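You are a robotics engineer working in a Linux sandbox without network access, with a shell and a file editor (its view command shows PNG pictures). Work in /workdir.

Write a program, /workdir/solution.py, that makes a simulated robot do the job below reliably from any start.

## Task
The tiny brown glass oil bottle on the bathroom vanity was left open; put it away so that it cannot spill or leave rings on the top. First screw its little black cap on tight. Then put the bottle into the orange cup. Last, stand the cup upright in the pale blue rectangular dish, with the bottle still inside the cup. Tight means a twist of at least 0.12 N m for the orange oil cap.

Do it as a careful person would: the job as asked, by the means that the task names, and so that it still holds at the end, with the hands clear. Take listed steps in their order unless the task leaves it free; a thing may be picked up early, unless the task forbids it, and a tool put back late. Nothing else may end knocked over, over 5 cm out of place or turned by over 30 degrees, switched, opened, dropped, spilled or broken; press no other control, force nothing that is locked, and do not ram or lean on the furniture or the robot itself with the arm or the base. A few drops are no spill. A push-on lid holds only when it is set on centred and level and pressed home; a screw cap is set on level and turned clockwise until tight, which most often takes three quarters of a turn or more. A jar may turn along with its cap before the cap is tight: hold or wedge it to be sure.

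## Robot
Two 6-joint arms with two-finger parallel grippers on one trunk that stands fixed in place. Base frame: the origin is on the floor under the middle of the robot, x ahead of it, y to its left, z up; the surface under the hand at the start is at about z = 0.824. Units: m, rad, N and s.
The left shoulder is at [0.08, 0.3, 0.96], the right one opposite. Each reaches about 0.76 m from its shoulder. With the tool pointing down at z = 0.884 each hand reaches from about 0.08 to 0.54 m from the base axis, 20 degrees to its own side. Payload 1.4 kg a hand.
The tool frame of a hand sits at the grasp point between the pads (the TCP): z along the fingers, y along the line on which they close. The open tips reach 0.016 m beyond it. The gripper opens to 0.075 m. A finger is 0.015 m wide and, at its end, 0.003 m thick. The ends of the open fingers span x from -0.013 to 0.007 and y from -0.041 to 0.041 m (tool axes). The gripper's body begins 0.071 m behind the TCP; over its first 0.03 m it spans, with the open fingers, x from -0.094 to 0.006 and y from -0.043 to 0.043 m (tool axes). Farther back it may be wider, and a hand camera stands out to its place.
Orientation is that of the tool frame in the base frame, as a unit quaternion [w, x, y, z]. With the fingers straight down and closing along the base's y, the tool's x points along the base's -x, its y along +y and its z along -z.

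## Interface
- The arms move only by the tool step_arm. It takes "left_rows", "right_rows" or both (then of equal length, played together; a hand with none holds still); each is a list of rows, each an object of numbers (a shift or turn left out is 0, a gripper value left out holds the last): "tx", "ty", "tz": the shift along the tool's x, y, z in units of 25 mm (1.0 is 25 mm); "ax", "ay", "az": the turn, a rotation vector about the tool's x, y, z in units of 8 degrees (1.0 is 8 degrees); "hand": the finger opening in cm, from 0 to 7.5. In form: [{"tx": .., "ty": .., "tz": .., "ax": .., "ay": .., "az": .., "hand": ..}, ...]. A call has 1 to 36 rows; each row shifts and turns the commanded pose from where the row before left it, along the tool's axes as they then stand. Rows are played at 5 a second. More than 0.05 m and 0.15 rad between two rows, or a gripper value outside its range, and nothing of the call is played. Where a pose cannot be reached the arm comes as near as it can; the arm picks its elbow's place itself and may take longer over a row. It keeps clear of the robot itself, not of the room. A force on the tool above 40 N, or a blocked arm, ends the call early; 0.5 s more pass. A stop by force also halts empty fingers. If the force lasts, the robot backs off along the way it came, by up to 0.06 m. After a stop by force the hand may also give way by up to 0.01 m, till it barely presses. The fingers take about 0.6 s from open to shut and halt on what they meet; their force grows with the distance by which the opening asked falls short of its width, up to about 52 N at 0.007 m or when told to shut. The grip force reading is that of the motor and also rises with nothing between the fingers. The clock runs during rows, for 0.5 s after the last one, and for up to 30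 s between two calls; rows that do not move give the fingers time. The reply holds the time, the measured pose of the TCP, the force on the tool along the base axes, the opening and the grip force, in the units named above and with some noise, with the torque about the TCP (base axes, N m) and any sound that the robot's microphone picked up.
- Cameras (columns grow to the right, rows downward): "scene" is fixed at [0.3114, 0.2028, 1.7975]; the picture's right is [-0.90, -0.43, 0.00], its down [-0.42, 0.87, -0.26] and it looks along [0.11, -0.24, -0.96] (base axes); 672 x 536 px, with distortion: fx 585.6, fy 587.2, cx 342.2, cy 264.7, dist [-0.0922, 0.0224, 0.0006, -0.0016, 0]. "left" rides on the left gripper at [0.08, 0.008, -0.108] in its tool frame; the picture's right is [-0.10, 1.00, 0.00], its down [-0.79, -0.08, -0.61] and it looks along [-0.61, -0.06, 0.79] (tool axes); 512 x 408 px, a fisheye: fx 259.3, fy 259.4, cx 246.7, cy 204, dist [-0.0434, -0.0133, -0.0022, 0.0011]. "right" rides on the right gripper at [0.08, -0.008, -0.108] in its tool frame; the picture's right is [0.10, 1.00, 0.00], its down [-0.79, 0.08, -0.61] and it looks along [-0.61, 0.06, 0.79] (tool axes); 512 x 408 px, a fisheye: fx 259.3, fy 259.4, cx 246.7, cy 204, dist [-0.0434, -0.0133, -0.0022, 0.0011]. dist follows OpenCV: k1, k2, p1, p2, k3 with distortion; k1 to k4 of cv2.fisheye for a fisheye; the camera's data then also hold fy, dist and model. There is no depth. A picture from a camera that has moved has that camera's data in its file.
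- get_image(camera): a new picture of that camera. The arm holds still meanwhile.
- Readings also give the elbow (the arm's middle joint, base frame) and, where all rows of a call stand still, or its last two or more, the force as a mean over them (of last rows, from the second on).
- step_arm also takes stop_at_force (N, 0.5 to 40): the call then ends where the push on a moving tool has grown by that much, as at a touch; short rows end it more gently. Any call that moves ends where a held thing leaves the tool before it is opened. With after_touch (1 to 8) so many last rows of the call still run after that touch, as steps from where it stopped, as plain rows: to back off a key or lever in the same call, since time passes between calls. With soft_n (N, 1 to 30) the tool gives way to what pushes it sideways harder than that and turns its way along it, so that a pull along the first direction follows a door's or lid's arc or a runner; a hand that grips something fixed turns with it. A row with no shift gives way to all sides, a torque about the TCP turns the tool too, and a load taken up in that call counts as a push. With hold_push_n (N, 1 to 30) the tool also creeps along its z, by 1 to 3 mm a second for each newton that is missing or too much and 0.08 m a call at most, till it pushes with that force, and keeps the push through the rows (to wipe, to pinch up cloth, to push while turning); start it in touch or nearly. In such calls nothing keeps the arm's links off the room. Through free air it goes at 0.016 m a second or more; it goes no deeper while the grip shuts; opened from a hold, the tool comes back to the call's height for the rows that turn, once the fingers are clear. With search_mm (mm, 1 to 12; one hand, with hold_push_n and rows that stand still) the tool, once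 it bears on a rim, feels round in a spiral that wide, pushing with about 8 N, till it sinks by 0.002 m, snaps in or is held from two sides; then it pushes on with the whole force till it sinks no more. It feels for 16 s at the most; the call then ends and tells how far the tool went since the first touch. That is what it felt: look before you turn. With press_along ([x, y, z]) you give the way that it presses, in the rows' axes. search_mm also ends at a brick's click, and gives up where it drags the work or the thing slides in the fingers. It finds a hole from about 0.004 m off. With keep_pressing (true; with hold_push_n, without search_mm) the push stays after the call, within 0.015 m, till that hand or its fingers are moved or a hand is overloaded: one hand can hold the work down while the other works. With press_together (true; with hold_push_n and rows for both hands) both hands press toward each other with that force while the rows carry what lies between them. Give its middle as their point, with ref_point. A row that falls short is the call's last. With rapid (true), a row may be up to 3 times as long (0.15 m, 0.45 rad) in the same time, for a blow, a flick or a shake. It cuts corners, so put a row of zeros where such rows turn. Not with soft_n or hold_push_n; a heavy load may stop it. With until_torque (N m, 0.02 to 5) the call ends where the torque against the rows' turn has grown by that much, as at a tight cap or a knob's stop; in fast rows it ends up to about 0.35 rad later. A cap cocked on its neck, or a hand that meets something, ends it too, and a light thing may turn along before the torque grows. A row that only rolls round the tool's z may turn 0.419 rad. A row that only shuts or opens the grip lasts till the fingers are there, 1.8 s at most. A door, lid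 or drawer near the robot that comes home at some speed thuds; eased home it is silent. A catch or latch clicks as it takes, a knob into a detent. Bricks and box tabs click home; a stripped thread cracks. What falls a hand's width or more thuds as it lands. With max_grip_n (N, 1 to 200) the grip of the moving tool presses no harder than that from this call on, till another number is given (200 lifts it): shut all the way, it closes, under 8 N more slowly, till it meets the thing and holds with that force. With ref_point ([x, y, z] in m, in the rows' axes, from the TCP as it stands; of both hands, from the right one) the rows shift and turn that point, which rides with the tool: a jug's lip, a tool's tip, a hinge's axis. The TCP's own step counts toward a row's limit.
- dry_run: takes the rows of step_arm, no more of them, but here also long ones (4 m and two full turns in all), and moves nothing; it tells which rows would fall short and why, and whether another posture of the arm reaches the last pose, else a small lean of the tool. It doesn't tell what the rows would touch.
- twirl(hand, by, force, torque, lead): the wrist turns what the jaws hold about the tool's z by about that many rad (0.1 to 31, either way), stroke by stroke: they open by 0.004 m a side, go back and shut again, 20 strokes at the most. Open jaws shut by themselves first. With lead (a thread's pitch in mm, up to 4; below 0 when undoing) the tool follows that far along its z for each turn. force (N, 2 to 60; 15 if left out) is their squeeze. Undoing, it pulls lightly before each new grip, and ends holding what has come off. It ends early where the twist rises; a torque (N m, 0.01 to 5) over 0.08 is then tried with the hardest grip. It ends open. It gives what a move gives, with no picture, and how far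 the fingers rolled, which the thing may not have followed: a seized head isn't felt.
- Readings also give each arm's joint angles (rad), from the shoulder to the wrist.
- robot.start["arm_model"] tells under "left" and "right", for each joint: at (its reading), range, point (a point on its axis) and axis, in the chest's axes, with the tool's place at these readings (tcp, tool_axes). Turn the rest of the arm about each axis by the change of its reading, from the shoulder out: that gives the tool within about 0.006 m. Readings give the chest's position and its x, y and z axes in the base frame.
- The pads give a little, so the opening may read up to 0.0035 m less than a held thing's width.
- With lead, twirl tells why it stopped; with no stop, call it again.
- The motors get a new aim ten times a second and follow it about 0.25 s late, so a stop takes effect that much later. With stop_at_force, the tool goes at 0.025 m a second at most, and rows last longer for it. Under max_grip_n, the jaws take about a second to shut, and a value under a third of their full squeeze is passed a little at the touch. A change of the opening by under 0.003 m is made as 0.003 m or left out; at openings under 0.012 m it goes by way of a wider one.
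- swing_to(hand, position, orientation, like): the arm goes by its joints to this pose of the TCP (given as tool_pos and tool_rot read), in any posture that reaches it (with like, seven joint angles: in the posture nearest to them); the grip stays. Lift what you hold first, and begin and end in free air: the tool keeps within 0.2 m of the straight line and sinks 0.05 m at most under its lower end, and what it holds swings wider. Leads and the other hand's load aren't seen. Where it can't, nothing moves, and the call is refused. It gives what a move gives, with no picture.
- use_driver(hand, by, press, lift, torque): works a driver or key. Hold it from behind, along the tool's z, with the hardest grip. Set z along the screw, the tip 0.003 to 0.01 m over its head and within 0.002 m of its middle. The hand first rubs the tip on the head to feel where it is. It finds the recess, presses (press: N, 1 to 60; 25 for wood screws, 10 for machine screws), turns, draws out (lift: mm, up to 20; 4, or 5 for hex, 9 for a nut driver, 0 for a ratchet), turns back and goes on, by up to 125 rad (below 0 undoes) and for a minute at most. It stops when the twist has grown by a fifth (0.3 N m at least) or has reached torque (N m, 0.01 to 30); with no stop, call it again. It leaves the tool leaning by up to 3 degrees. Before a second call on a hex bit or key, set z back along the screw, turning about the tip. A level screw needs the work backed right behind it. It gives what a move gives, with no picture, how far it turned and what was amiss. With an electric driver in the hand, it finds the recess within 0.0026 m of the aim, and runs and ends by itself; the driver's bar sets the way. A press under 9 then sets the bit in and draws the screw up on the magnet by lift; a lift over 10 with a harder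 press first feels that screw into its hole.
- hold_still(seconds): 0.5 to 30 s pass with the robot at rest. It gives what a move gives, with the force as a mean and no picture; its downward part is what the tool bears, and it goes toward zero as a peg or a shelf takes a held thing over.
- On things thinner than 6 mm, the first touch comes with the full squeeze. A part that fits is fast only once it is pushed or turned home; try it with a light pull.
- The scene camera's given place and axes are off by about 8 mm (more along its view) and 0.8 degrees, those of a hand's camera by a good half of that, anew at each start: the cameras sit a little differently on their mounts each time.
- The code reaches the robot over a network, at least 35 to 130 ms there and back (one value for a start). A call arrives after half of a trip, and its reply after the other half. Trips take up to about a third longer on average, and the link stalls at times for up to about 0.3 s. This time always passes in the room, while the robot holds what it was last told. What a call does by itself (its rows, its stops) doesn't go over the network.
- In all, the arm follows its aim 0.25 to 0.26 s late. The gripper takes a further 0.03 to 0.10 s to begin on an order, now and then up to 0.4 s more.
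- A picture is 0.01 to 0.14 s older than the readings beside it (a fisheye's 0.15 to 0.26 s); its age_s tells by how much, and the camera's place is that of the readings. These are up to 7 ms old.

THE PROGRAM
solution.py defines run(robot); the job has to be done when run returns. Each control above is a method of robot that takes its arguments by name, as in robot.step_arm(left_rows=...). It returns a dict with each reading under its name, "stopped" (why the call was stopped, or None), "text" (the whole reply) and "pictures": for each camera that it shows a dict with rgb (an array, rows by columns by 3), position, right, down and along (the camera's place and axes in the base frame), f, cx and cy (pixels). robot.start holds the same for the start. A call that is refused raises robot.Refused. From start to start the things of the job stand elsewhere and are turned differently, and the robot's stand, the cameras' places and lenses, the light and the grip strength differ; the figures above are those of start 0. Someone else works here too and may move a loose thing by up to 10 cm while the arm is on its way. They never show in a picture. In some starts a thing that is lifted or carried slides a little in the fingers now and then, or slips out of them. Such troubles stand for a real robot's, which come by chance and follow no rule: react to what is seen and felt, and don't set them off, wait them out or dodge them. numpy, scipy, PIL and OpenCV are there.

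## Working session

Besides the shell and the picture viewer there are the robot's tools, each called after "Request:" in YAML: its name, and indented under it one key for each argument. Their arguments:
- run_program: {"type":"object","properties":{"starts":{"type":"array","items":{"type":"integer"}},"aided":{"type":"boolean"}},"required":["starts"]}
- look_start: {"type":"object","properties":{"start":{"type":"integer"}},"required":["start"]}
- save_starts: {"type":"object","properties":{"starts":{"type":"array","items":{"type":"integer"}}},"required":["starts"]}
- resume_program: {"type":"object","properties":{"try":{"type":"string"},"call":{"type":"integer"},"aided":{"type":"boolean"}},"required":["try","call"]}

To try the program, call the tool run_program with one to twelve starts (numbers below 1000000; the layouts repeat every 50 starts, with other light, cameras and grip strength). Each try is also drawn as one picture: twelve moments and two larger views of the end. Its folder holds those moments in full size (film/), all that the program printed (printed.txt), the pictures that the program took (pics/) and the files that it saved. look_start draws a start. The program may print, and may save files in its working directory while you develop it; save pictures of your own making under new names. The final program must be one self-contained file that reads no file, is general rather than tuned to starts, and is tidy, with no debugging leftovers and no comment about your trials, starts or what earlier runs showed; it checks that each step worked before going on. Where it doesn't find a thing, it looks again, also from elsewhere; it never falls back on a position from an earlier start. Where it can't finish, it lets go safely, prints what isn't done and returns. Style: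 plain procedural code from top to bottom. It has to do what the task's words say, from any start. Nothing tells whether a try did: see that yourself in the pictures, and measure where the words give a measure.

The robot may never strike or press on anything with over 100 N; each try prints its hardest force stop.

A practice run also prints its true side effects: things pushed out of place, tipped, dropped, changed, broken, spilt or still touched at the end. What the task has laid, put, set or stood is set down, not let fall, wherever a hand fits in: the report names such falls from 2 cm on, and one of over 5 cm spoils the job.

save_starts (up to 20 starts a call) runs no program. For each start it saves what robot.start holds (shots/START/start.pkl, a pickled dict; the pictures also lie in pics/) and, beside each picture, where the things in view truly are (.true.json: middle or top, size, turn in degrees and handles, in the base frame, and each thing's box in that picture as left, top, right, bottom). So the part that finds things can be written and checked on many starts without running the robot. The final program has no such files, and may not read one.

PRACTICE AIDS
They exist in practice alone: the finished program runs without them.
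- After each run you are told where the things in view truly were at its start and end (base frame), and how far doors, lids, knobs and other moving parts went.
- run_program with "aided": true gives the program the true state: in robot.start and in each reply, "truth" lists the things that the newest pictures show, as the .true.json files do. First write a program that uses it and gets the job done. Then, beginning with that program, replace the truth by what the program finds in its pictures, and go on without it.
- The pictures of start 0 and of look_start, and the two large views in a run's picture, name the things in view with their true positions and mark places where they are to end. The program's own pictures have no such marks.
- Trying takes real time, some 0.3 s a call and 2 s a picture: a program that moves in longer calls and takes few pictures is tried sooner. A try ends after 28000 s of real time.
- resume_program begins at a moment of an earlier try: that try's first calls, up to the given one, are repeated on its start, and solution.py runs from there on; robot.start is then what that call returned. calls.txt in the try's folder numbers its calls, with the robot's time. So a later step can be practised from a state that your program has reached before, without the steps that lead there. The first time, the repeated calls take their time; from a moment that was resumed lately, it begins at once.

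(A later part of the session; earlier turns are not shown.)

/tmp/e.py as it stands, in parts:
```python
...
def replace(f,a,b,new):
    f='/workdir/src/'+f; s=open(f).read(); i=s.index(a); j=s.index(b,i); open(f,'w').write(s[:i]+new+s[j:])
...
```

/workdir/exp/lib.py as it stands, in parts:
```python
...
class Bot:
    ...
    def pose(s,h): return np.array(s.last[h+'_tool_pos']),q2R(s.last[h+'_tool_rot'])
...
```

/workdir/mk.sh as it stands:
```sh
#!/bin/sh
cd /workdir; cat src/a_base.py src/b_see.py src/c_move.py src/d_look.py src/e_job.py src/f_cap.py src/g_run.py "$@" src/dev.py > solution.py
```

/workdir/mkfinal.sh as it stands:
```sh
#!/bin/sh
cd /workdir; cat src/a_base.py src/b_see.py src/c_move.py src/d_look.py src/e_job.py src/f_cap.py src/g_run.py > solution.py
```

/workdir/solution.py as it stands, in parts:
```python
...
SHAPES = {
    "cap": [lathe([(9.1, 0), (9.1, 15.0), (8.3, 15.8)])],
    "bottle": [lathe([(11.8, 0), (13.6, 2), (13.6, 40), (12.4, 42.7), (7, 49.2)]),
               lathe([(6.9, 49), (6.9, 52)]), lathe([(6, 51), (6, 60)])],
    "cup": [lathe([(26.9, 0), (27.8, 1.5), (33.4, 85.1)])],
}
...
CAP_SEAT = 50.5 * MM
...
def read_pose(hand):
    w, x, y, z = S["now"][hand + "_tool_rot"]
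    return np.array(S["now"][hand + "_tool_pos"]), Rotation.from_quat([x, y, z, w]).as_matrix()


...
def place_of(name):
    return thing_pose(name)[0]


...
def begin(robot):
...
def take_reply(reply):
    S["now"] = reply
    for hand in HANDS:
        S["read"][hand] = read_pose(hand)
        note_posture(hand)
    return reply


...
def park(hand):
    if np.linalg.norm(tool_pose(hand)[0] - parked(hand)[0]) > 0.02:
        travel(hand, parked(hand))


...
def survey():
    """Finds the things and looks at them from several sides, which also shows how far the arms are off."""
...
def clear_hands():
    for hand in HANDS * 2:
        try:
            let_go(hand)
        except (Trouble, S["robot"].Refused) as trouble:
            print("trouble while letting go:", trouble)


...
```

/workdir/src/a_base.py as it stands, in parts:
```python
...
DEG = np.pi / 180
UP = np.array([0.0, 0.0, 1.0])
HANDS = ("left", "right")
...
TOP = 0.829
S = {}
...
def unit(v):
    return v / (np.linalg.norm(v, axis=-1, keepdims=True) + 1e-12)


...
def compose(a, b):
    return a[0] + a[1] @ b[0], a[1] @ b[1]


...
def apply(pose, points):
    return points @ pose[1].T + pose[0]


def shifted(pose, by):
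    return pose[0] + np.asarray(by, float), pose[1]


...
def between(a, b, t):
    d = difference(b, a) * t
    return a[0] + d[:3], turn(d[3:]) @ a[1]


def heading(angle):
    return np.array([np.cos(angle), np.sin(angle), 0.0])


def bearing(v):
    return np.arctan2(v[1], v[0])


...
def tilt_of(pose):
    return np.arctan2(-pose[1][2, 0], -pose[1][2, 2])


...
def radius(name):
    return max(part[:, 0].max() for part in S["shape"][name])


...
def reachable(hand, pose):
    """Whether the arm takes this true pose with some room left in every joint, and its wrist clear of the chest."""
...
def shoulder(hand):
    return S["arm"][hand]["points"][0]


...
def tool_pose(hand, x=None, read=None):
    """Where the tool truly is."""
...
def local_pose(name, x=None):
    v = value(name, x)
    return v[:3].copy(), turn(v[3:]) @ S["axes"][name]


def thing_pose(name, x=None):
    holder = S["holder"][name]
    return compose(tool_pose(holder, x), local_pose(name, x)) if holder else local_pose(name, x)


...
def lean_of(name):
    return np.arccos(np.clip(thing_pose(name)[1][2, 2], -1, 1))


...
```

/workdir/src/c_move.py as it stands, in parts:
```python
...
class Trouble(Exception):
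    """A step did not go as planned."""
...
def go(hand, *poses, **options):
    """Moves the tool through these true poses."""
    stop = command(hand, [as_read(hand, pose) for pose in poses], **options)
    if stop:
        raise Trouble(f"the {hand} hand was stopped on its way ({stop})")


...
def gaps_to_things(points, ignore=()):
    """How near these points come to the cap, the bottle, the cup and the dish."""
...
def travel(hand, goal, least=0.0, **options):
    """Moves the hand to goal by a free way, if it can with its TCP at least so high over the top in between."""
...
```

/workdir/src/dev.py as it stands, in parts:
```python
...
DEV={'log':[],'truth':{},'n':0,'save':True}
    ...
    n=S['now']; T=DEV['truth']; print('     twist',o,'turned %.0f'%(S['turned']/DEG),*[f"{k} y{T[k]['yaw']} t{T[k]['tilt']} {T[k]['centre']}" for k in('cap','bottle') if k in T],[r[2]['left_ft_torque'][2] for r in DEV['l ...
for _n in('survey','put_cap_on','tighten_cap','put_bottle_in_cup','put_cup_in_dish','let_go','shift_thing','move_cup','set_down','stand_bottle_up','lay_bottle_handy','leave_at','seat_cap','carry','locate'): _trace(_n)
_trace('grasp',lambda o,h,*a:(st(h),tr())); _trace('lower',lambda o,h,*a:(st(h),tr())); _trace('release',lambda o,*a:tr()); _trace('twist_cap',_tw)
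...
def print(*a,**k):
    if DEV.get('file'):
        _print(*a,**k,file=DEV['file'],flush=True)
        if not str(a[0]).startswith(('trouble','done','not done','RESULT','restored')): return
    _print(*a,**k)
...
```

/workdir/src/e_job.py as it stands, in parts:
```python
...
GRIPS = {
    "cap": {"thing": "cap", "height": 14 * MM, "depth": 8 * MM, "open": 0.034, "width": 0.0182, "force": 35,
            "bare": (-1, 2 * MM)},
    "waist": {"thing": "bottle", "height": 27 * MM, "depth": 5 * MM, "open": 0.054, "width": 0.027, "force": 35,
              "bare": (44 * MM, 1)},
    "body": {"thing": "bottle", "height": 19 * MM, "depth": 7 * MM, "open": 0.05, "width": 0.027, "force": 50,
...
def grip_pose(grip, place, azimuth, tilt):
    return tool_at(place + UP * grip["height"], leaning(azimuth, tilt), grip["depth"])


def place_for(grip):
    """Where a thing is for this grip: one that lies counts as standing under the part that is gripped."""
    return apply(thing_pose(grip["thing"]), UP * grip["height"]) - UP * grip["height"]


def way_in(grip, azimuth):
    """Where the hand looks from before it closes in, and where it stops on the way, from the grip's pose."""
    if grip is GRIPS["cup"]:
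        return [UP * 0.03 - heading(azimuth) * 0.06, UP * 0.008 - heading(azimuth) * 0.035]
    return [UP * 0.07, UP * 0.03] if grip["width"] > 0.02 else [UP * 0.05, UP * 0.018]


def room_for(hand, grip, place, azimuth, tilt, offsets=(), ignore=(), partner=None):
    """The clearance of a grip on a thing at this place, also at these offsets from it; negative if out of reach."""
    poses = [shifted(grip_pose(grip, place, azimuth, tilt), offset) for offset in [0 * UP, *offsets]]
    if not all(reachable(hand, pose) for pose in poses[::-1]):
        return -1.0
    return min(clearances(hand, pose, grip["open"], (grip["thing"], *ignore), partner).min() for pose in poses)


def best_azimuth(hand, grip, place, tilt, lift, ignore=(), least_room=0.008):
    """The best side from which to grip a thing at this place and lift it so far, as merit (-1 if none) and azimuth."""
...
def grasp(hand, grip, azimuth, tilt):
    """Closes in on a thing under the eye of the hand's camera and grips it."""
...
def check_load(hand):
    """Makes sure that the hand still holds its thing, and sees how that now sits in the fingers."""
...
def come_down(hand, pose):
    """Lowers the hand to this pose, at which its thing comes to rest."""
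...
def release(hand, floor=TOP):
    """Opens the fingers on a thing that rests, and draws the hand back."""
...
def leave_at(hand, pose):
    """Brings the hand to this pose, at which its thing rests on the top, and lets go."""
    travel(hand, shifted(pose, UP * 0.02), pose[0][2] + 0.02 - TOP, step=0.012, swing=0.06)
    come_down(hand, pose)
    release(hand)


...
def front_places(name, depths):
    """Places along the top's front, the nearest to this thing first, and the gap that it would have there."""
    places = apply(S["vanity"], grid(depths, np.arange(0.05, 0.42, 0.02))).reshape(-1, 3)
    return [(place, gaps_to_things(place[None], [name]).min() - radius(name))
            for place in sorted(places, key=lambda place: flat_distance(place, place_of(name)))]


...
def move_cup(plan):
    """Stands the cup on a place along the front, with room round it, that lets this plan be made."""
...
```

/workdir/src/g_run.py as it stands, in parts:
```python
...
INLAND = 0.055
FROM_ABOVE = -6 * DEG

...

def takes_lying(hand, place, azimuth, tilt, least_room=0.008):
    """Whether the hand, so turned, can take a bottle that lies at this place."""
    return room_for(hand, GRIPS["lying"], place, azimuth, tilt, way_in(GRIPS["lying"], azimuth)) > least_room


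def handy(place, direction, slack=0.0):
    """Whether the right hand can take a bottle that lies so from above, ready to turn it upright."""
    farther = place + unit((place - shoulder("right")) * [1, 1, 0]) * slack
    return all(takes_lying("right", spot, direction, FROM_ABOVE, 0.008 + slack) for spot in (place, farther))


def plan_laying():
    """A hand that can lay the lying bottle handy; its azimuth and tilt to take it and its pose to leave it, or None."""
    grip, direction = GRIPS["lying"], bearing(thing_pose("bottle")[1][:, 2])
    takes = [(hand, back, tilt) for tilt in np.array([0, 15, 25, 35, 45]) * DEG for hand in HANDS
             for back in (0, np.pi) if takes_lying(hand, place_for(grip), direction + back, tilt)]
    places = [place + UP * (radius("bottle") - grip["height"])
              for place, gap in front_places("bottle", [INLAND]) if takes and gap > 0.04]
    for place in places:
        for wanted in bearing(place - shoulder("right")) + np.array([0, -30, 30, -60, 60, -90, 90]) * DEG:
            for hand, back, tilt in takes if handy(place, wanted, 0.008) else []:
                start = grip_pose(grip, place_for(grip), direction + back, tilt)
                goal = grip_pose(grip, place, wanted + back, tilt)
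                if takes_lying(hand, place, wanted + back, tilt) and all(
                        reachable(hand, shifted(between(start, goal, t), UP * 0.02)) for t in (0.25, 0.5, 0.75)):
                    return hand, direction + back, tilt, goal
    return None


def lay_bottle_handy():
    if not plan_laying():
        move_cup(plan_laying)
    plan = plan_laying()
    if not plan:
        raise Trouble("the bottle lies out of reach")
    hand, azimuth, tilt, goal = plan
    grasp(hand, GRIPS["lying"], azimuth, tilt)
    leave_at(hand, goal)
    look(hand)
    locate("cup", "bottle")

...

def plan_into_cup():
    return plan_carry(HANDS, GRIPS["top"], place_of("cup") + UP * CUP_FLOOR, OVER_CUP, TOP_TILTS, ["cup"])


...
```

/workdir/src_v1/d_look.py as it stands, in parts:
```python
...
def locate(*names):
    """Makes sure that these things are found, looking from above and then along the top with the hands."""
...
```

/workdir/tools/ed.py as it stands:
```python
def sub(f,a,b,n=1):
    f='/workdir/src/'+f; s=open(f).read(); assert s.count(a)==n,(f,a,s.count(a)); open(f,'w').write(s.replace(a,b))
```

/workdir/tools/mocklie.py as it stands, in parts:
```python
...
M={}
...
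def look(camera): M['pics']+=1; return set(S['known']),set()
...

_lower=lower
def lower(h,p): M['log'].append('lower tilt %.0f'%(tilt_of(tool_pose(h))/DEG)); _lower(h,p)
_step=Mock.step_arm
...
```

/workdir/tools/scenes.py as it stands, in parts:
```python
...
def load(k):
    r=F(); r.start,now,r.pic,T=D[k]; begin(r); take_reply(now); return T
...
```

```bash
cd /workdir && python3 - <<'E'
import sys,re; sys.path.insert(0,'tools')
from ed import sub
sub('e_job.py','''    """Brings the hand to this pose, at which its thing rests on the top, and lets go."""
    travel(hand, shifted(pose, UP * 0.02), pose[0][2] + 0.02 - TOP, step=0.012, swing=0.06)
    come_down(hand, pose)
    release(hand)
''','''    """Brings the hand over this pose, lowers it until its thing rests on the top, and lets go."""
    name = S["grip"][hand]["thing"]
    travel(hand, shifted(pose, UP * 0.02), pose[0][2] + 0.02 - TOP, step=0.012, swing=0.06)
    check_load(hand)
    lowest = apply(compose(pose, local_pose(name)), S["shape"][name][0])[:, 2].min()
    come_down(hand, shifted(pose, UP * (TOP - lowest)))
    release(hand)
''')
s=open('src/g_run.py').read()
a=s.index('def takes_lying'); b=s.index('def plan_into_cup')
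s=s[:a]+'''def takes_lying(hand, place, azimuth, tilt, least_room=0.008):
    """Whether the hand, so turned, can take a bottle that lies at this place."""
    return room_for(hand, GRIPS["lying"], place, azimuth, tilt, way_in(GRIPS["lying"], azimuth)) > least_room


def from_above(place, direction, slack=0.0):
    """A hand that can take a bottle that lies so from nearly straight above, and its tilt; or None."""
    for tilt in np.array([-4, 3, 10]) * DEG:
        for hand in HANDS:
            farther = place + unit((place - shoulder(hand)) * [1, 1, 0]) * slack
            if all(takes_lying(hand, spot, direction, tilt, 0.008 + slack / 2) for spot in (farther, place)):
                return hand, tilt
    return None


def plan_standing():
    """How a hand takes the lying bottle from above, and where it stands it up by turning level; or None."""
    grip, direction = GRIPS["lying"], bearing(thing_pose("bottle")[1][:, 2])
    taking = from_above(place_for(grip), direction)
    if taking:
        for place, gap in front_places("bottle", [0.045]) + front_places("bottle", [0.03]):
            merit, azimuth = best_azimuth(taking[0], grip, place, NEARLY_LEVEL, 0.02)
            if gap > 0.02 and merit > -1:
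                return taking[0], direction, taking[1], grip_pose(grip, place, azimuth, NEARLY_LEVEL)
    return None


def handy_ways_to_lie():
    """The places and directions in which the bottle could lie, clear of the rest, to be taken from above."""
    for place, _ in front_places("bottle", [INLAND]) + front_places("bottle", [0.04]):
        middle = place + UP * radius("bottle")
        for direction in np.arange(-120, 121, 20) * DEG:
            axis = middle + np.outer([-0.027, 0, 0.04], heading(direction))
            spot = middle - UP * GRIPS["lying"]["height"]
            if gaps_to_things(axis, ["bottle"]).min() > 0.024 and from_above(spot, direction, 0.008):
                yield spot, direction


def plan_laying():
    """How a hand takes the lying bottle as it can, and where it lays it to be taken from above; or None."""
    grip, direction = GRIPS["lying"], bearing(thing_pose("bottle")[1][:, 2])
    takings = [(hand, back, tilt) for tilt in np.array([0, 15, 25, 35, 45]) * DEG for hand in HANDS
               for back in (0, np.pi) if takes_lying(hand, place_for(grip), direction + back, tilt)]
    for place, wanted in handy_ways_to_lie() if takings else []:
        for hand, back, tilt in takings:
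            start = grip_pose(grip, place_for(grip), direction + back, tilt)
            goal = grip_pose(grip, place, wanted + back, tilt)
            if takes_lying(hand, place, wanted + back, tilt) and all(
                    reachable(hand, shifted(between(start, goal, t), UP * 0.02)) for t in (0.25, 0.5, 0.75)):
                return hand, direction + back, tilt, goal
    return None


def plan_for_lying():
    return plan_standing() or plan_laying()


def stand_bottle_up():
    """Stands the lying bottle up, after laying it more handily if need be."""
    for _ in range(4):
        plan = plan_for_lying()
        if plan:
            hand, azimuth, tilt, goal = plan
            grasp(hand, GRIPS["lying"], azimuth, tilt)
            leave_at(hand, goal)
            look(hand)
        else:
            move_cup(plan_for_lying)
        locate("cup", "bottle")
        if lean_of("bottle") < 30 * DEG:
            return
    raise Trouble("the bottle does not stand")


'''+s[b:]
open('src/g_run.py','w').write(s)
sub('g_run.py','FROM_ABOVE = -6 * DEG','NEARLY_LEVEL = 86 * DEG')
sub('dev.py',"'lay_bottle_handy',","")
s=open('tools/mocklie.py').read()
s=s.replace("_lower=lower\n","_release=release\ndef release(h,*a): M['log'].append('rel lean %.0f'%(lean_of(S['grip'][h]['thing'])/DEG)); _release(h,*a)\n_lower=lower\n").replace("M['log'].append('lower tilt %.0f'%(tilt_of(tool_pose(h))/DEG)); ","")
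open('tools/mocklie.py','w').write(s)
E
(python3 tools/mocklie.py 0 30 > /tmp/l0.txt 2>&1 & python3 tools/mocklie.py 30 60 > /tmp/l1.txt 2>&1; wait); cat /tmp/l0.txt /tmp/l1.txt | sed 's/rel lean /L/g; s/lying\///g' | cut -c1-150
```

```text
0 [ 37. 130.] -> [ 41. 108.] dir 6 ok r:3 [0] L7 0s
1 [ 58. 250.] -> [ 40. 244.] dir -23 ok l:cup/45 [0] L0 l:10 [0] L14 1s
2 [ 58. 162.] -> [ 30. 164.] dir -49 there is no better place for the cup  1s
3 [ 49. 192.] -> [39. 86.] dir 152 ok l:35 [0] L90 r:10 [0] L14 3s
4 [ 53. 212.] -> [ 33. 193.] dir -1 there is no better place for the cup  30s
5 [ 69. 285.] -> [44. 70.] dir -126 ok r:45 [0] L90 r:-4 [0] L0 4s
6 [ 43. 152.] -> [ 43. 167.] dir -100 ok l:3 [0] L7 0s
7 [ 65. 344.] -> [41. 88.] dir 129 ok l:35 [91] L90 r:3 [0] L7 3s
8 [ 39. 263.] -> [ 45. 168.] dir 122 ok l:15 [0] L90 l:-4 [23] L0 2s
9 [ 53. 140.] -> [ 44. 150.] dir -60 ok r:-4 [0] L0 0s
10 [ 40. 156.] -> [ 43. 170.] dir 162 ok r:15 [0] L90 r:-4 [0] L0 1s
11 [ 61. 175.] -> [ 43. 170.] dir 19 ok l:15 [0] L90 r:-4 [0] L0 1s
12 [ 34. 142.] -> [ 45. 169.] dir -151 ok l:-4 [0] L0 0s
13 [ 53. 343.] -> [44. 90.] dir 159 ok r:cup/45 [0] L0 l:25 [90] L90 r:-4 [0] L0 7s
14 [ 70. 348.] -> [44. 90.] dir 166 ok r:cup/45 [0] L0 l:35 [121v] L90 r:-4 [0] L0 7s
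15 [ 57. 344.] -> [ 38. 213.] dir 41 ok r:cup/45 [0] L0 l:35 [31] L90 l:10 [0] L14 23s
16 [ 67. 352.] -> [44. 90.] dir 5 ok r:cup/45 [0] L0 l:35 [91] L90 r:-4 [0] L0 7s
17 [ 62. 235.] -> [ 45. 171.] dir 84 ok l:cup/45 [0] L0 l:35 [0] L90 l:-4 [0] L0 8s
18 [ 67. 184.] -> [ 43. 170.] dir -166 ok r:25 [0] L90 r:-4 [0] L0 1s
19 [ 58. 267.] -> [ 40. 184.] dir 10 ok l:35 [0] L90 l:10 [0] L14 2s
20 [ 67. 136.] -> [ 44. 150.] dir -57 ok r:-4 [0] L0 0s
21 [ 28. 203.] -> [ 44. 230.] dir 155 ok r:25 [0] L90 r:-4 [0] L0 1s
22 [ 50. 182.] -> [ 40. 145.] dir 87 ok r:25 [0] L90 l:10 [0] L14 1s
23 [ 65. 174.] -> [ 41. 165.] dir 45 ok l:25 [0] L90 l:10 [0] L14 1s
24 [ 51. 253.] -> [ 40. 204.] dir -69 ok l:cup/45 [0] L0 l:15 [0] L90 l:10 [0] L14 5s
25 [ 50. 189.] -> [ 45. 109.] dir 149 ok l:15 [0] L90 l:-4 [0] L0 2s
26 [ 53. 350.] -> [39. 46.] dir 133 ok l:cup/45 [0] L0 l:45 [121v] L90 r:10 [0] L14 13s
27 [ 50. 263.] -> [ 43. 170.] dir -55 ok l:cup/45 [0] L0 l:15 [0] L90 r:-4 [0] L0 7s
28 [ 62. 220.] -> [ 40. 184.] dir -61 ok l:25 [0] L90 l:10 [0] L14 4s
29 [ 25. 208.] -> [ 44. 210.] dir 28 ok l:25 [0] L90 r:-4 [0] L0 1s
30 [ 44. 142.] -> [ 45. 169.] dir -147 ok l:-4 [0] L0 0s
31 [ 30. 216.] -> [ 46. 249.] dir -147 ok l:-4 [0] L0 0s
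32 [ 58. 242.] -> [ 40. 184.] dir -42 ok l:15 [0] L90 l:10 [0] L14 2s
33 [ 68. 224.] -> [ 39. 106.] dir 44 ok r:35 [0] L90 r:10 [0] L14 2s
34 [ 67. 176.] -> [ 93. 167.] dir 115 there is no better place for the cup  31s
35 [ 33. 214.] -> [ 45. 148.] dir 172 ok l:15 [0] L90 l:-4 [23] L0 2s
36 [ 40. 183.] -> [ 42. 153.] dir 41 ok l:3 [0] L7 0s
37 [ 32. 356.] -> [ 41. 329.] dir 63 there is no better place for the cup  1s
38 [ 66. 272.] -> [ 57. 298.] dir -117 there is no better place for the cup  34s
39 [ 38. 159.] -> [ 39. 155.] dir -17 ok l:10 [0] L14 0s
40 [ 43. 220.] -> [ 45. 129.] dir 159 ok l:15 [0] L90 l:-4 [0] L0 3s
41 [ 33. 224.] -> [ 40. 184.] dir 43 ok l:10 [0] L14 0s
42 [ 44. 173.] -> [41. 88.] dir -174 ok l:35 [0] L90 r:3 [0] L7 1s
43 [ 43. 349.] -> [ 44. 130.] dir 118 ok l:35 [91] L90 r:-4 [113v] L0 3s
44 [ 62. 308.] -> [44. 90.] dir -42 ok r:cup/45 [0] L0 l:35 [91] L90 r:-4 [0] L0 7s
45 [ 55. 353.] -> [ 45. 208.] dir -143 ok r:cup/45 [0] L0 l:35 [0] L90 l:-4 [113v] L0 16s
46 [ 26. 201.] -> [ 45. 128.] dir 134 ok l:cup/45 [0] L0 l:15 [0] L90 l:-4 [0] L0 4s
47 [ 67. 211.] -> [ 45. 151.] dir 147 ok l:cup/45 [0] L0 l:25 [0] L90 l:-4 [0] L0 12s
48 [ 41. 172.] -> [ 40. 145.] dir -15 ok l:10 [0] L14 0s
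49 [ 34. 124.] -> [ 44. 110.] dir -33 ok r:-4 [0] L0 0s
50 [ 67. 350.] -> [ 44. 110.] dir -9 ok r:cup/45 [0] L0 l:25 [120v] L90 r:-4 [0] L0 6s
51 [ 50. 212.] -> [ 44. 230.] dir -139 ok r:25 [0] L90 r:-4 [0] L0 1s
52 [ 45. 137.] -> [ 44. 150.] dir -76 ok r:-4 [0] L0 0s
53 [ 30. 142.] -> [ 42. 153.] dir -81 ok l:3 [0] L7 0s
54 [ 27. 242.] -> [ 41. 204.] dir 53 ok l:25 [0] L90 l:10 [0] L14 1s
55 [ 47. 170.] -> [ 43. 150.] dir -163 ok r:25 [0] L90 r:-4 [0] L0 2s
56 [ 65. 328.] -> [ 71. 301.] dir 56 there is no better place for the cup  1s
57 [ 49. 130.] -> [ 39. 105.] dir -2 ok l:10 [0] L14 0s
58 [ 55. 148.] -> [ 45. 151.] dir 95 ok l:15 [0] L90 l:-4 [0] L0 1s
59 [ 36. 194.] -> [ 44. 210.] dir 158 ok r:15 [0] L90 r:-4 [0] L0 1s
```

```bash
cd /workdir; grep -ln "def restore" exp/* src/* tools/*; grep -n -A22 "def restore" $(grep -ln "def restore" exp/* src/* tools/* | head -1); ls *.pkl; tail -12 runs/030_start79/solution.py | cut -c1-200; head -5 runs/030_start79/printed.txt; sed -n 200,208p runs/033_start42/calls.txt
```

```text
exp/resume.py
1:def restore(robot):
2-    import glob,pickle
3-    best=None
4-    for f in glob.glob('/workdir/exp/*.pkl'):
5-        s,args,call=pickle.load(open(f,'rb'))
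6-        d=sum(np.abs(np.array(s['now'][h+'_joint angles'])-robot.start[h+'_joint angles']).sum() for h in HANDS)
7-        if best is None or d<best[0]: best=d,f,s,args
8-    print('restored',best[:2]); S.clear(); S.update(best[2]); S['robot']=robot; S['grip']={h:GRIPS[n] for h,n in S['grip'].items()}
9-    take_reply(robot.start); return best[3]
hull.pkl
STEPS={k:globals()[f.__name__] for k,f in STEPS.items()}
_run=run
_print=print
def print(*a,**k):
    if DEV.get('file'):
        _print(*a,**k,file=DEV['file'],flush=True)
        if not str(a[0]).startswith(('trouble','done','not done','RESULT','restored')): return
    _print(*a,**k)
def run(robot):
    if DEV['save']: DEV['file']=open('dev.txt','w')
    try: _run(_Rec(robot))
    finally: _pk.dump(DEV['log'],open('log.pkl','wb'))
restored (np.float64(0.0), '/workdir/exp/022_start79.pkl')
done: the capped bottle stands in the cup, and the cup in the dish
200 432.1 s step_arm
201 432.2 s get_image
202 435.7 s step_arm
203 439.1 s step_arm
204 440.7 s step_arm
205 443.5 s step_arm
206 444.3 s step_arm
207 447.7 s step_arm
208 447.8 s get_image
```

Request:
save_starts:
  starts: [42]

```text
shots/42: start.pkl, pics/000_scene.true.json, pics/000_right.true.json, pics/000_left.true.json
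```

```bash
cd /workdir && cat > exp/x11.py <<'E'

def run(robot):
    import pickle
    class F: start=pickle.load(open('/workdir/shots/42/start.pkl','rb'))
    begin(F); S['robot']=robot; take_reply(robot.start); S['aim']={h:read_pose(h) for h in HANDS}
    S['done']|={'cap on','cap tight'}; S['loose'].discard('cap')
    S["shape"]["bottle"] = SHAPES["bottle"][:1] + [SHAPES["cap"][0] + UP * CAP_SEAT]
    survey()
    rng=np.random.default_rng(3); g=GRIPS['lying']
    def T(): t=DEV['truth'].get('bottle',{}); return t.get('centre'),t.get('tilt')
    def recover(tag):
        for _ in range(4):
            try:
                locate('cup','bottle'); a=T()
                if lean_of('bottle')>30*DEG: stand_bottle_up()
                print('RESULT',tag,'from',a,'to',T(),'t',round(S['now']['time'])); return True
            except (Trouble,robot.Refused) as e: print('trouble:',e); clear_hands()
    ok=recover('natural')
    for n in range(5):
        if not ok: return
        try:
            for h in HANDS[::(-1)**n]:
                m,az=best_azimuth(h,g,place_of('bottle'),NEARLY_LEVEL,0.02)
                if m>-1: break
            spots=[(p,d) for p,d in handy_ways_to_lie() if takes_lying(h,p,d,-4*DEG)]
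            if not spots:
                h='right'; m,az=best_azimuth(h,g,place_of('bottle'),NEARLY_LEVEL,0.02); spots=[(p,d) for p,d in handy_ways_to_lie() if takes_lying(h,p,d,-4*DEG)]
            p,d=spots[0]
            grasp(h,g,az,NEARLY_LEVEL); leave_at(h,grip_pose(g,p,d,-4*DEG)); look(h); locate('cup','bottle')
            d0=bearing(thing_pose('bottle')[1][:,2])
            for _ in range(3000):
                h=HANDS[rng.integers(2)]; back=rng.choice([0,np.pi]); t=rng.choice([0,15,25,35])*DEG; d=rng.uniform(-np.pi,np.pi)
                mid=apply(S['vanity'],np.array([rng.uniform(.04,.07),rng.uniform(.1,.22),.0136])); p=mid-UP*.027
                if gaps_to_things(mid+np.outer([-.027,0,.04],heading(d)),['bottle']).min()<.03: continue
                a,b=grip_pose(g,place_for(g),d0+back,t),grip_pose(g,p,d+back,t)
                if takes_lying(h,place_for(g),d0+back,t) and takes_lying(h,p,d+back,t) and all(reachable(h,shifted(between(a,b,u),UP*.02)) for u in(.25,.5,.75)): break
            else: raise Trouble('no test pose')
            grasp(h,g,d0+back,t); leave_at(h,b); park(h); S['known'].discard('bottle')
        except (Trouble,robot.Refused) as e: print('trouble in setup:',e); clear_hands()
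        ok=recover(n)
    for f in (put_bottle_in_cup,put_cup_in_dish): f()
    print('done')
E
./mk.sh exp/x11.py && python3 -c "exec(open('solution.py').read())" && echo built
```

```text
built
```

Request:
resume_program:
  try: "033_start42"
  call: 207
  aided: true

```text
start 42: the program ran to its end; ended at 1234 s after 418 calls; force stops 0; side effects: none; picture: runs/035_start42/film.png
truly, at the start (base frame, m): orange oil bottle middle [0.435, -0.06, 0.858], turned 51.0 degrees; orange cup middle [0.507, 0.028, 0.872], turned 114.0 degrees; soap dish middle [0.471, -0.235, 0.839], turned 119.0 degrees; curling iron middle [0.508, -0.426, 0.843], turned -45.0 degrees; hair dryer cord middle [0.432, -0.472, 0.927]; coil hair tie middle [0.401, -0.465, 0.974], turned 35.0 degrees; curling iron clamp middle [0.542, -0.46, 0.861], turned to -0.0 degrees (shut 0.0, open 20.0); curling iron cord middle [0.525, -0.377, 0.719]; water spray trigger middle [0.607, -0.345, 0.96], turned to -0.0 degrees (shut 0.0, open 22.0); glass ring dish middle [0.453, -0.516, 0.985], turned -45.0 degrees; fuchsia lipstick middle [0.378, -0.52, 0.995], turned -45.0 degrees; water spray bottle middle [0.636, -0.362, 0.917], turned -120.0 degrees; fuchsia lipstick cap middle [0.378, -0.52, 1.02], turned -45.0 degrees; coil hair tie middle [0.393, -0.566, 0.974], turned -5.0 degrees; orange oil cap middle [0.643, 0.134, 0.837], turned -45.0 degrees; toilet flush lever middle [0.439, -0.553, 0.728], turned to -0.0 degrees (shut 0.0, open 32.0)
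truly, at the end (base frame, m): orange oil bottle middle [0.48, -0.238, 0.867], turned -41.0 degrees; orange cup middle [0.475, -0.231, 0.877], turned 103.0 degrees; soap dish middle [0.471, -0.235, 0.839], turned 119.0 degrees; coil hair tie middle [0.401, -0.465, 0.974], turned 35.0 degrees; orange oil cap middle [0.48, -0.238, 0.896], turned 122.0 degrees; curling iron switch middle [0.465, -0.383, 0.866], slid to 0.0 (shut 0.0, open 0.012); hair dryer cord middle [0.432, -0.472, 0.927]; fuchsia lipstick middle [0.378, -0.52, 0.995], turned -45.0 degrees; fuchsia lipstick cap middle [0.378, -0.52, 1.02], turned -45.0 degrees; glass ring dish middle [0.453, -0.516, 0.985], turned -45.0 degrees; coil hair tie middle [0.393, -0.566, 0.974], turned -5.0 degrees; curling iron middle [0.508, -0.426, 0.843], turned -45.0 degrees; curling iron clamp middle [0.542, -0.46, 0.861], turned to -0.0 degrees (shut 0.0, open 20.0); water spray trigger middle [0.607, -0.345, 0.96], turned to -0.0 degrees (shut 0.0, open 22.0); black claw clip middle [0.444, -0.606, 0.989], turned -30.0 degrees; perfume bottle middle [0.442, -0.491, 1.247], turned -135.0 degrees
truly, parts that move: curling iron clamp turns from 0 (shut) to 20 (open) degrees: -0 at the start, -0 to -0 on the way, -0 at the end; water spray trigger turns from 0 (shut) to 22 (open) degrees: -0 at the start, -0 to -0 on the way, -0 at the end; toilet flush lever turns from 0 (shut) to 32 (open) degrees: -0 at the start, -0 to -0 on the way, -0 at the end; sink stopper slides from 0 (shut) to 6 (open) mm: 0 at the start, 0 to 0 on the way, 0 at the end; beard wash pump slides from 0 (shut) to 14 (open) mm: -0 at the start, -0 to -0 on the way, -0 at the end; cold sink handle turns from 0 (shut) to 70 (open) degrees: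 0 at the start, 0 to 0 on the way, 0 at the end; pop-up drain rod slides from 0 (shut) to 20 (open) mm: -0 at the start, -0 to -0 on the way, -0 at the end; hot sink handle turns from 0 (shut) to 70 (open) degrees: 0 at the start, 0 to 0 on the way, 0 at the end
RESULT natural from ([0.453, -0.002, 0.842], 90) to ([0.454, -0.042, 0.858], 0) t 590
trouble in setup: something has been moved
trouble: the right hand is held up by something
trouble while letting go: the right hand is held up by something
trouble while letting go: the bottle, as it sits in the fingers, cannot be brought to its place
RESULT 0 from ([0.477, -0.026, 0.859], 2) to ([0.477, -0.026, 0.859], 2) t 750
trouble in setup: the bottle is not where it was
RESULT 1 from ([0.477, -0.025, 0.858], 0) to ([0.477, -0.025, 0.858], 0) t 769
trouble in setup: the right hand is held up by something
RESULT 2 from ([0.477, -0.025, 0.858], 0) to ([0.477, -0.025, 0.858], 0) t 804
RESULT 3 from ([0.442, -0.052, 0.842], 90) to ([0.417, -0.066, 0.858], 0) t 980
trouble in setup: the bottle is not where it was
RESULT 4 from ([0.432, -0.079, 0.842], 90) to ([0.441, -0.056, 0.858], 0) t 1113
done
```

```bash
cd /workdir; wc -l runs/035_start42/dev.txt; sed -n 20,125p runs/035_start42/dev.txt | cut -c1-185
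```

```text
291 runs/035_start42/dev.txt
 pic11 scene cup:0.71/0.65 |  bottle[-7.8  2.4  0.8]t91/90 cup[-7.8  4.4 -0.5]t0/0 0.1s
 pic12 right fingers:1.00/0.68 cup:0.83/0.44 bottle:0.55/1.00 |  bottle[-7.9  2.3  0.8]t91/90 cup[-7.8  4.1 -0.5]t0/0 0.1s
 pic13 right fingers:0.91/0.87 bottle:0.58/1.00 |  bottle[-8.   2.4  0.8]t90/90 cup[-7.8  4.3 -0.5]t0/0 0.1s
    right p [443.35  -4.29 849.53] lag [-0.4   0.21  0.09 -0.03  0.05  0.03] F [-0.3, 0.9, 0.0] T [-0.01, -0.04, 0.03] w 0.0251 37.1
  T  515.9 cap[471, 20, 842]y144t90 bottle[455, -3, 842]y-36t90 cup[539, 43, 872]y129t0
> leave_at ['right', (array([ 0.45, -0.04,  0.85]), array([[-0.69,  0.64,  0.32],
       [ 0.58,  0.77, -0.27],
       [-0.42,  0.  , -0.91]]))] call 44 t=516
 pic14 right fingers:0.87/0.71 cup:0.85/1.00 bottle:0.92/0.67 |  bottle[-4.8  0.3 -0.3]t91/90 cup[-8.5  3.6 -0.5]t0/0 0.1s
> release ['right'] call 50 t=531
  T  535.4 cap[481, -70, 842]y49t90 bottle[459, -51, 842]y-131t90 cup[539, 43, 872]y129t0
 pic15 right fingers:0.95/1.00 cup:0.99/1.00 bottle:0.70/1.00 |  bottle[-6.   0.3 -0.5]t92/90 cup[-8.7  4.2 -0.5]t0/0 1.7s
> locate ['cup', 'bottle'] call 54 t=536
 pic16 scene cup:0.69/1.00 bottle:0.81/1.00 |  bottle[-6.4  0.6  0.1]t92/90 cup[-8.4  4.1 -0.5]t0/0 0.1s
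> grasp ['right', 'lying', -0.679, 0.052] call 56 t=541
 pic17 right fingers:0.95/1.00 cup:0.97/1.00 bottle:0.73/1.00 |  bottle[-6.5  2.4  0.4]t92/90 cup[-8.2  5.  -0.5]t0/0 0.1s
 pic18 scene cup:0.69/1.00 |  bottle[-6.5  2.4  0.4]t92/90 cup[-8.2  5.  -0.5]t0/0 0.1s
 pic19 right fingers:0.84/1.00 cup:0.98/1.00 bottle:0.57/1.00 |  bottle[-6.4  2.5  0.3]t92/90 cup[-8.4  4.9 -0.5]t0/0 0.1s
 pic20 right fingers:0.68/1.00 cup:0.91/1.00 bottle:0.51/1.00 |  bottle[-6.5  2.5  0.4]t92/90 cup[-8.4  4.8 -0.5]t0/0 0.1s
    right p [450.76 -46.93 851.43] lag [-0.29  0.17 -1.19  0.11 -0.03 -0.07] F [-5.0, -3.0, 1.0] T [0.05, -0.01, -0.01] w 0.0251 37.5
  T  569.2 cap[481, -69, 842]y50t90 bottle[460, -50, 842]y-130t90 cup[539, 43, 872]y129t0
> leave_at ['right', (array([ 0.43, -0.04,  0.86]), array([[-0.07,  0.1 ,  0.99],
       [ 0.01,  1.  , -0.1 ],
       [-1.  ,  0.  , -0.07]]))] call 72 t=569
 pic21 right fingers:0.57/0.75 cup:0.99/0.53 bottle:0.50/0.56 |  bottle[-8.1  4.8  2. ]t10/5 cup[-8.4  4.6 -0.5]t0/0 0.3s
> release ['right'] call 77 t=581
  T  585.5 cap[454, -42, 887]y135t0 bottle[454, -42, 858]y-28t0 cup[539, 43, 872]y129t0
 pic22 right fingers:0.77/1.00 cup:0.96/1.00 bottle:0.83/0.95 |  bottle[-10.5   3.6   0.4]t0/0 cup[-9.4  5.2 -0.4]t0/0 0.2s
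> locate ['cup', 'bottle'] call 81 t=586
 pic23 scene cup:0.69/1.00 bottle:0.83/1.00 |  bottle[-10.2   3.7   0.4]t0/0 cup[-9.5  5.3 -0.4]t0/0 0.1s
RESULT natural from ([0.453, -0.002, 0.842], 90) to ([0.454, -0.042, 0.858], 0) t 590
> grasp ['right', 'lying', -0.1, 1.501] call 83 t=590
 pic24 right fingers:0.76/1.00 cup:0.97/1.00 bottle:0.84/0.95 |  bottle[-10.2   3.6   0.4]t0/0 cup[-9.5  5.3 -0.4]t0/0 0.1s
 pic25 scene cup:0.70/1.00 bottle:0.98/0.63 |  bottle[-10.2   3.7   0.4]t0/0 cup[-9.5  5.3 -0.4]t0/0 0.1s
 pic26 right fingers:0.80/1.00 cup:0.99/0.61 bottle:0.63/0.81 |  bottle[-10.    3.5   0.4]t0/0 cup[-9.8  5.2 -0.4]t0/0 0.2s
 pic27 right fingers:0.21/0.84! |  bottle[-10.    3.5   0.4]t0/0 cup[-9.8  5.2 -0.4]t0/0 0.1s
    right p [437.47 -38.59 858.2 ] lag [-0.27  0.26 -0.65 -0.19  0.01 -0.06] F [-0.9, -2.5, 2.1] T [-0.05, 0.0, 0.05] w 0.0253 33.4
  T  626.1 cap[454, -43, 887]y135t0 bottle[454, -43, 859]y-28t0 cup[539, 43, 872]y129t0
> leave_at ['right', (array([ 0.45, -0.05,  0.85]), array([[-0.17,  0.98, -0.01],
       [ 0.98,  0.17,  0.07],
       [ 0.07,  0.  , -1.  ]]))] call 98 t=626
 pic28 right fingers:0.78/0.71 cup:0.71/0.67 bottle:0.81/0.67 |  bottle[-7.2  4.4 -0.2]t89/90 cup[-9.7  5.3 -0.4]t0/0 0.1s
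> release ['right'] call 104 t=642
  T  646.2 cap[462, -80, 842]y9t90 bottle[458, -52, 842]y-171t90 cup[539, 43, 872]y129t0
 pic29 right fingers:0.97/1.00 cup:0.69/1.00 bottle:0.66/1.00 |  bottle[-7.4  0.9 -3.1]t93/90 cup[-9.8  5.3 -0.4]t0/0 1.7s
> locate ['cup', 'bottle'] call 108 t=647
 pic30 scene cup:0.69/1.00 bottle:0.90/1.00 |  bottle[-7.5  1.2 -2.8]t93/90 cup[-9.7  5.1 -0.4]t0/0 0.1s
> grasp ['right', 'lying', 1.751, 0.611] call 110 t=652
 pic31 right fingers:0.83/0.93 cup:0.88/0.84 bottle:0.51/1.00 |  bottle[-8.2  0.9 -2.6]t93/90 cup[-9.9  4.9 -0.4]t0/0 0.1s
 pic32 scene cup:0.68/1.00 |  bottle[-8.2  0.9 -2.6]t93/90 cup[-9.9  4.9 -0.4]t0/0 0.1s
 pic33 right fingers:0.85/0.89 cup:0.93/0.63 bottle:0.24/1.00! |  bottle[-8.5  0.8 -2.6]t93/90 cup[-10.1   4.8  -0.4]t0/0 0.2s
   search right bottle 1 (array([ 369.89, -130.11,  829.  ]), array([0., 0., 1.])) 0.26 0.2s
   search right bottle 24 (array([ 477.95, -102.42,  842.6 ]), array([-0.5 ,  0.87,  0.  ])) 0.56 4.7s
 pic34 right fingers:0.84/0.90 cup:0.89/0.50 bottle:0.15/0.95! |  bottle[-8.5  0.9 -2.6]t93/90 cup[-10.1   4.8  -0.4]t0/0 0.2s
   search right bottle 1 (array([365.65, -57.98, 829.  ]), array([0., 0., 1.])) 0.24 0.2s
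   search right bottle 24 (array([454.03, -66.04, 842.6 ]), array([-0.26,  0.97,  0.  ])) 0.67 4.0s
trouble in setup: something has been moved
> let_go ['left'] call 124 t=684
> let_go ['right'] call 124 t=684
> let_go ['left'] call 127 t=690
> let_go ['right'] call 127 t=690
> locate ['cup', 'bottle'] call 127 t=690
 pic35 scene cup:0.67/1.00 bottle:0.24/1.00! |  bottle[-13.   20.   -0.2]t92/90 cup[-10.1   4.8  -0.4]t0/0 0.2s
   search scene bottle 1 (array([446.26, -70.71, 829.  ]), array([0., 0., 1.])) 0.68 0.1s
   search scene bottle 24 (array([439.9 , -20.23, 842.6 ]), array([ 0.26, -0.97,  0.  ])) 0.86 2.6s
> stand_bottle_up [] call 128 t=690
> grasp ['right', 'lying', -1.395, -0.07] call 128 t=690
 pic36 right fingers:0.90/1.00 cup:0.78/1.00 bottle:0.73/1.00 |  bottle[-8.6  3.8  0.2]t90/90 cup[-10.1   4.8  -0.4]t0/0 0.1s
 pic37 scene cup:0.67/1.00 |  bottle[-8.6  3.8  0.2]t90/90 cup[-10.1   4.8  -0.4]t0/0 0.1s
 pic38 right fingers:0.80/1.00 cup:0.68/0.75 bottle:0.48/1.00 |  bottle[-8.6  3.4 -0.3]t90/90 cup[-10.1   4.9  -0.4]t0/0 0.1s
 pic39 right fingers:0.78/1.00 cup:0.55/0.57 bottle:0.41/0.88 |  bottle[-8.7  3.1 -0.4]t90/90 cup[-10.1   4.8  -0.4]t0/0 0.1s
    right p [448.22 -47.5  847.96] lag [0.13 0.3  0.09 0.13 0.01 0.03] F [-0.8, -0.7, -0.7] T [0.01, -0.01, -0.02] w 0.0253 33.6
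  T  713.8 cap[463, -80, 842]y9t90 bottle[458, -52, 842]y-171t90 cup[539, 43, 872]y129t0
> leave_at ['right', (array([ 0.45, -0.02,  0.86]), array([[-0.07,  0.09,  0.99],
       [ 0.01,  1.  , -0.09],
       [-1.  ,  0.  , -0.07]]))] call 142 t=714
 pic40 right fingers:0.62/0.70 cup:0.99/0.55 bottle:0.03/0.58! |  bottle[-14.9   4.2  17.4]t0/3 cup[-10.2   4.8  -0.4]t0/0 0.4s
 pic41 right fingers:0.61/0.70 cup:1.00/0.55 bottle:0.34/0.59! |  bottle[-15.    4.2  17.3]t0/3 cup[-10.2   4.7  -0.4]t0/0 0.5s
trouble: the right hand is held up by something
> let_go ['left'] call 150 t=732
> let_go ['right'] call 150 t=732
> set_down ['right', [array([ 0.44, -0.02,  0.84])]] call 151 t=733
> carry ['right', [0.455, -0.025, 0.829], 0.018] call 151 t=733
 pic42 right fingers:0.51/0.70 cup:1.00/0.48 bottle:0.26/0.46! |  bottle[-15.9   4.3  17. ]t3/2 cup[-10.3   4.7  -0.4]t0/0 0.5s
 pic43 right fingers:0.51/0.70 cup:1.00/0.48 bottle:0.32/0.44! |  bottle[-15.9   4.1  17. ]t3/2 cup[-10.3   4.7  -0.4]t0/0 0.6s
 pic44 right fingers:0.59/0.70 cup:1.00/0.49 bottle:0.23/0.49! |  bottle[-15.7   4.1  17.4]t1/2 cup[-10.3   4.7  -0.4]t0/0 0.7s
 pic45 right fingers:0.59/0.70 cup:1.00/0.49 bottle:0.21/0.47! |  bottle[-15.6   4.2  17.4]t1/2 cup[-10.4   4.7  -0.4]t0/0 0.7s
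> lower ['right', [0.455, -0.025, 0.829]] call 160 t=740
trouble while letting go: the right hand is held up by something
> let_go ['left'] call 163 t=748
> let_go ['right'] call 163 t=748
> set_down ['right', [array([ 0.44, -0.02,  0.84])]] call 164 t=749
> carry ['right', [0.455, -0.025, 0.829], 0.017] call 164 t=749
 pic46 right fingers:0.42/0.88 cup:1.00/0.48 bottle:0.44/0.43 |  bottle[-9.6  3.5  3.2]t3/2 cup[-10.5   4.6  -0.4]t0/0 0.6s
trouble while letting go: the bottle, as it sits in the fingers, cannot be brought to its place
> locate ['cup', 'bottle'] call 166 t=750
 pic47 scene cup:0.69/1.00 bottle:1.00/0.83 |  bottle[-10.2   3.5   2.3]t3/2 cup[-10.6   4.6  -0.4]t0/0 0.1s
RESULT 0 from ([0.477, -0.026, 0.859], 2) to ([0.477, -0.026, 0.859], 2) t 750
> grasp ['right', 'lying', -0.096, 1.501] call 167 t=750
 pic48 right fingers:0.86/0.82 cup:0.97/0.54 bottle:0.10/0.90! |  bottle[-17.4  -3.4  14.9]t7/0 cup[-10.5   4.7  -0.4]t0/0 0.4s
 pic49 scene cup:0.70/1.00 bottle:0.91/1.00 |  bottle[-18.9  -3.   14.8]t11/0 cup[-10.4   4.7  -0.4]t0/0 0.2s
trouble in setup: the bottle is not where it was
> let_go ['left'] call 172 t=761
> let_go ['right'] call 172 t=761
> let_go ['left'] call 176 t=769
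> let_go ['right'] call 176 t=769
```

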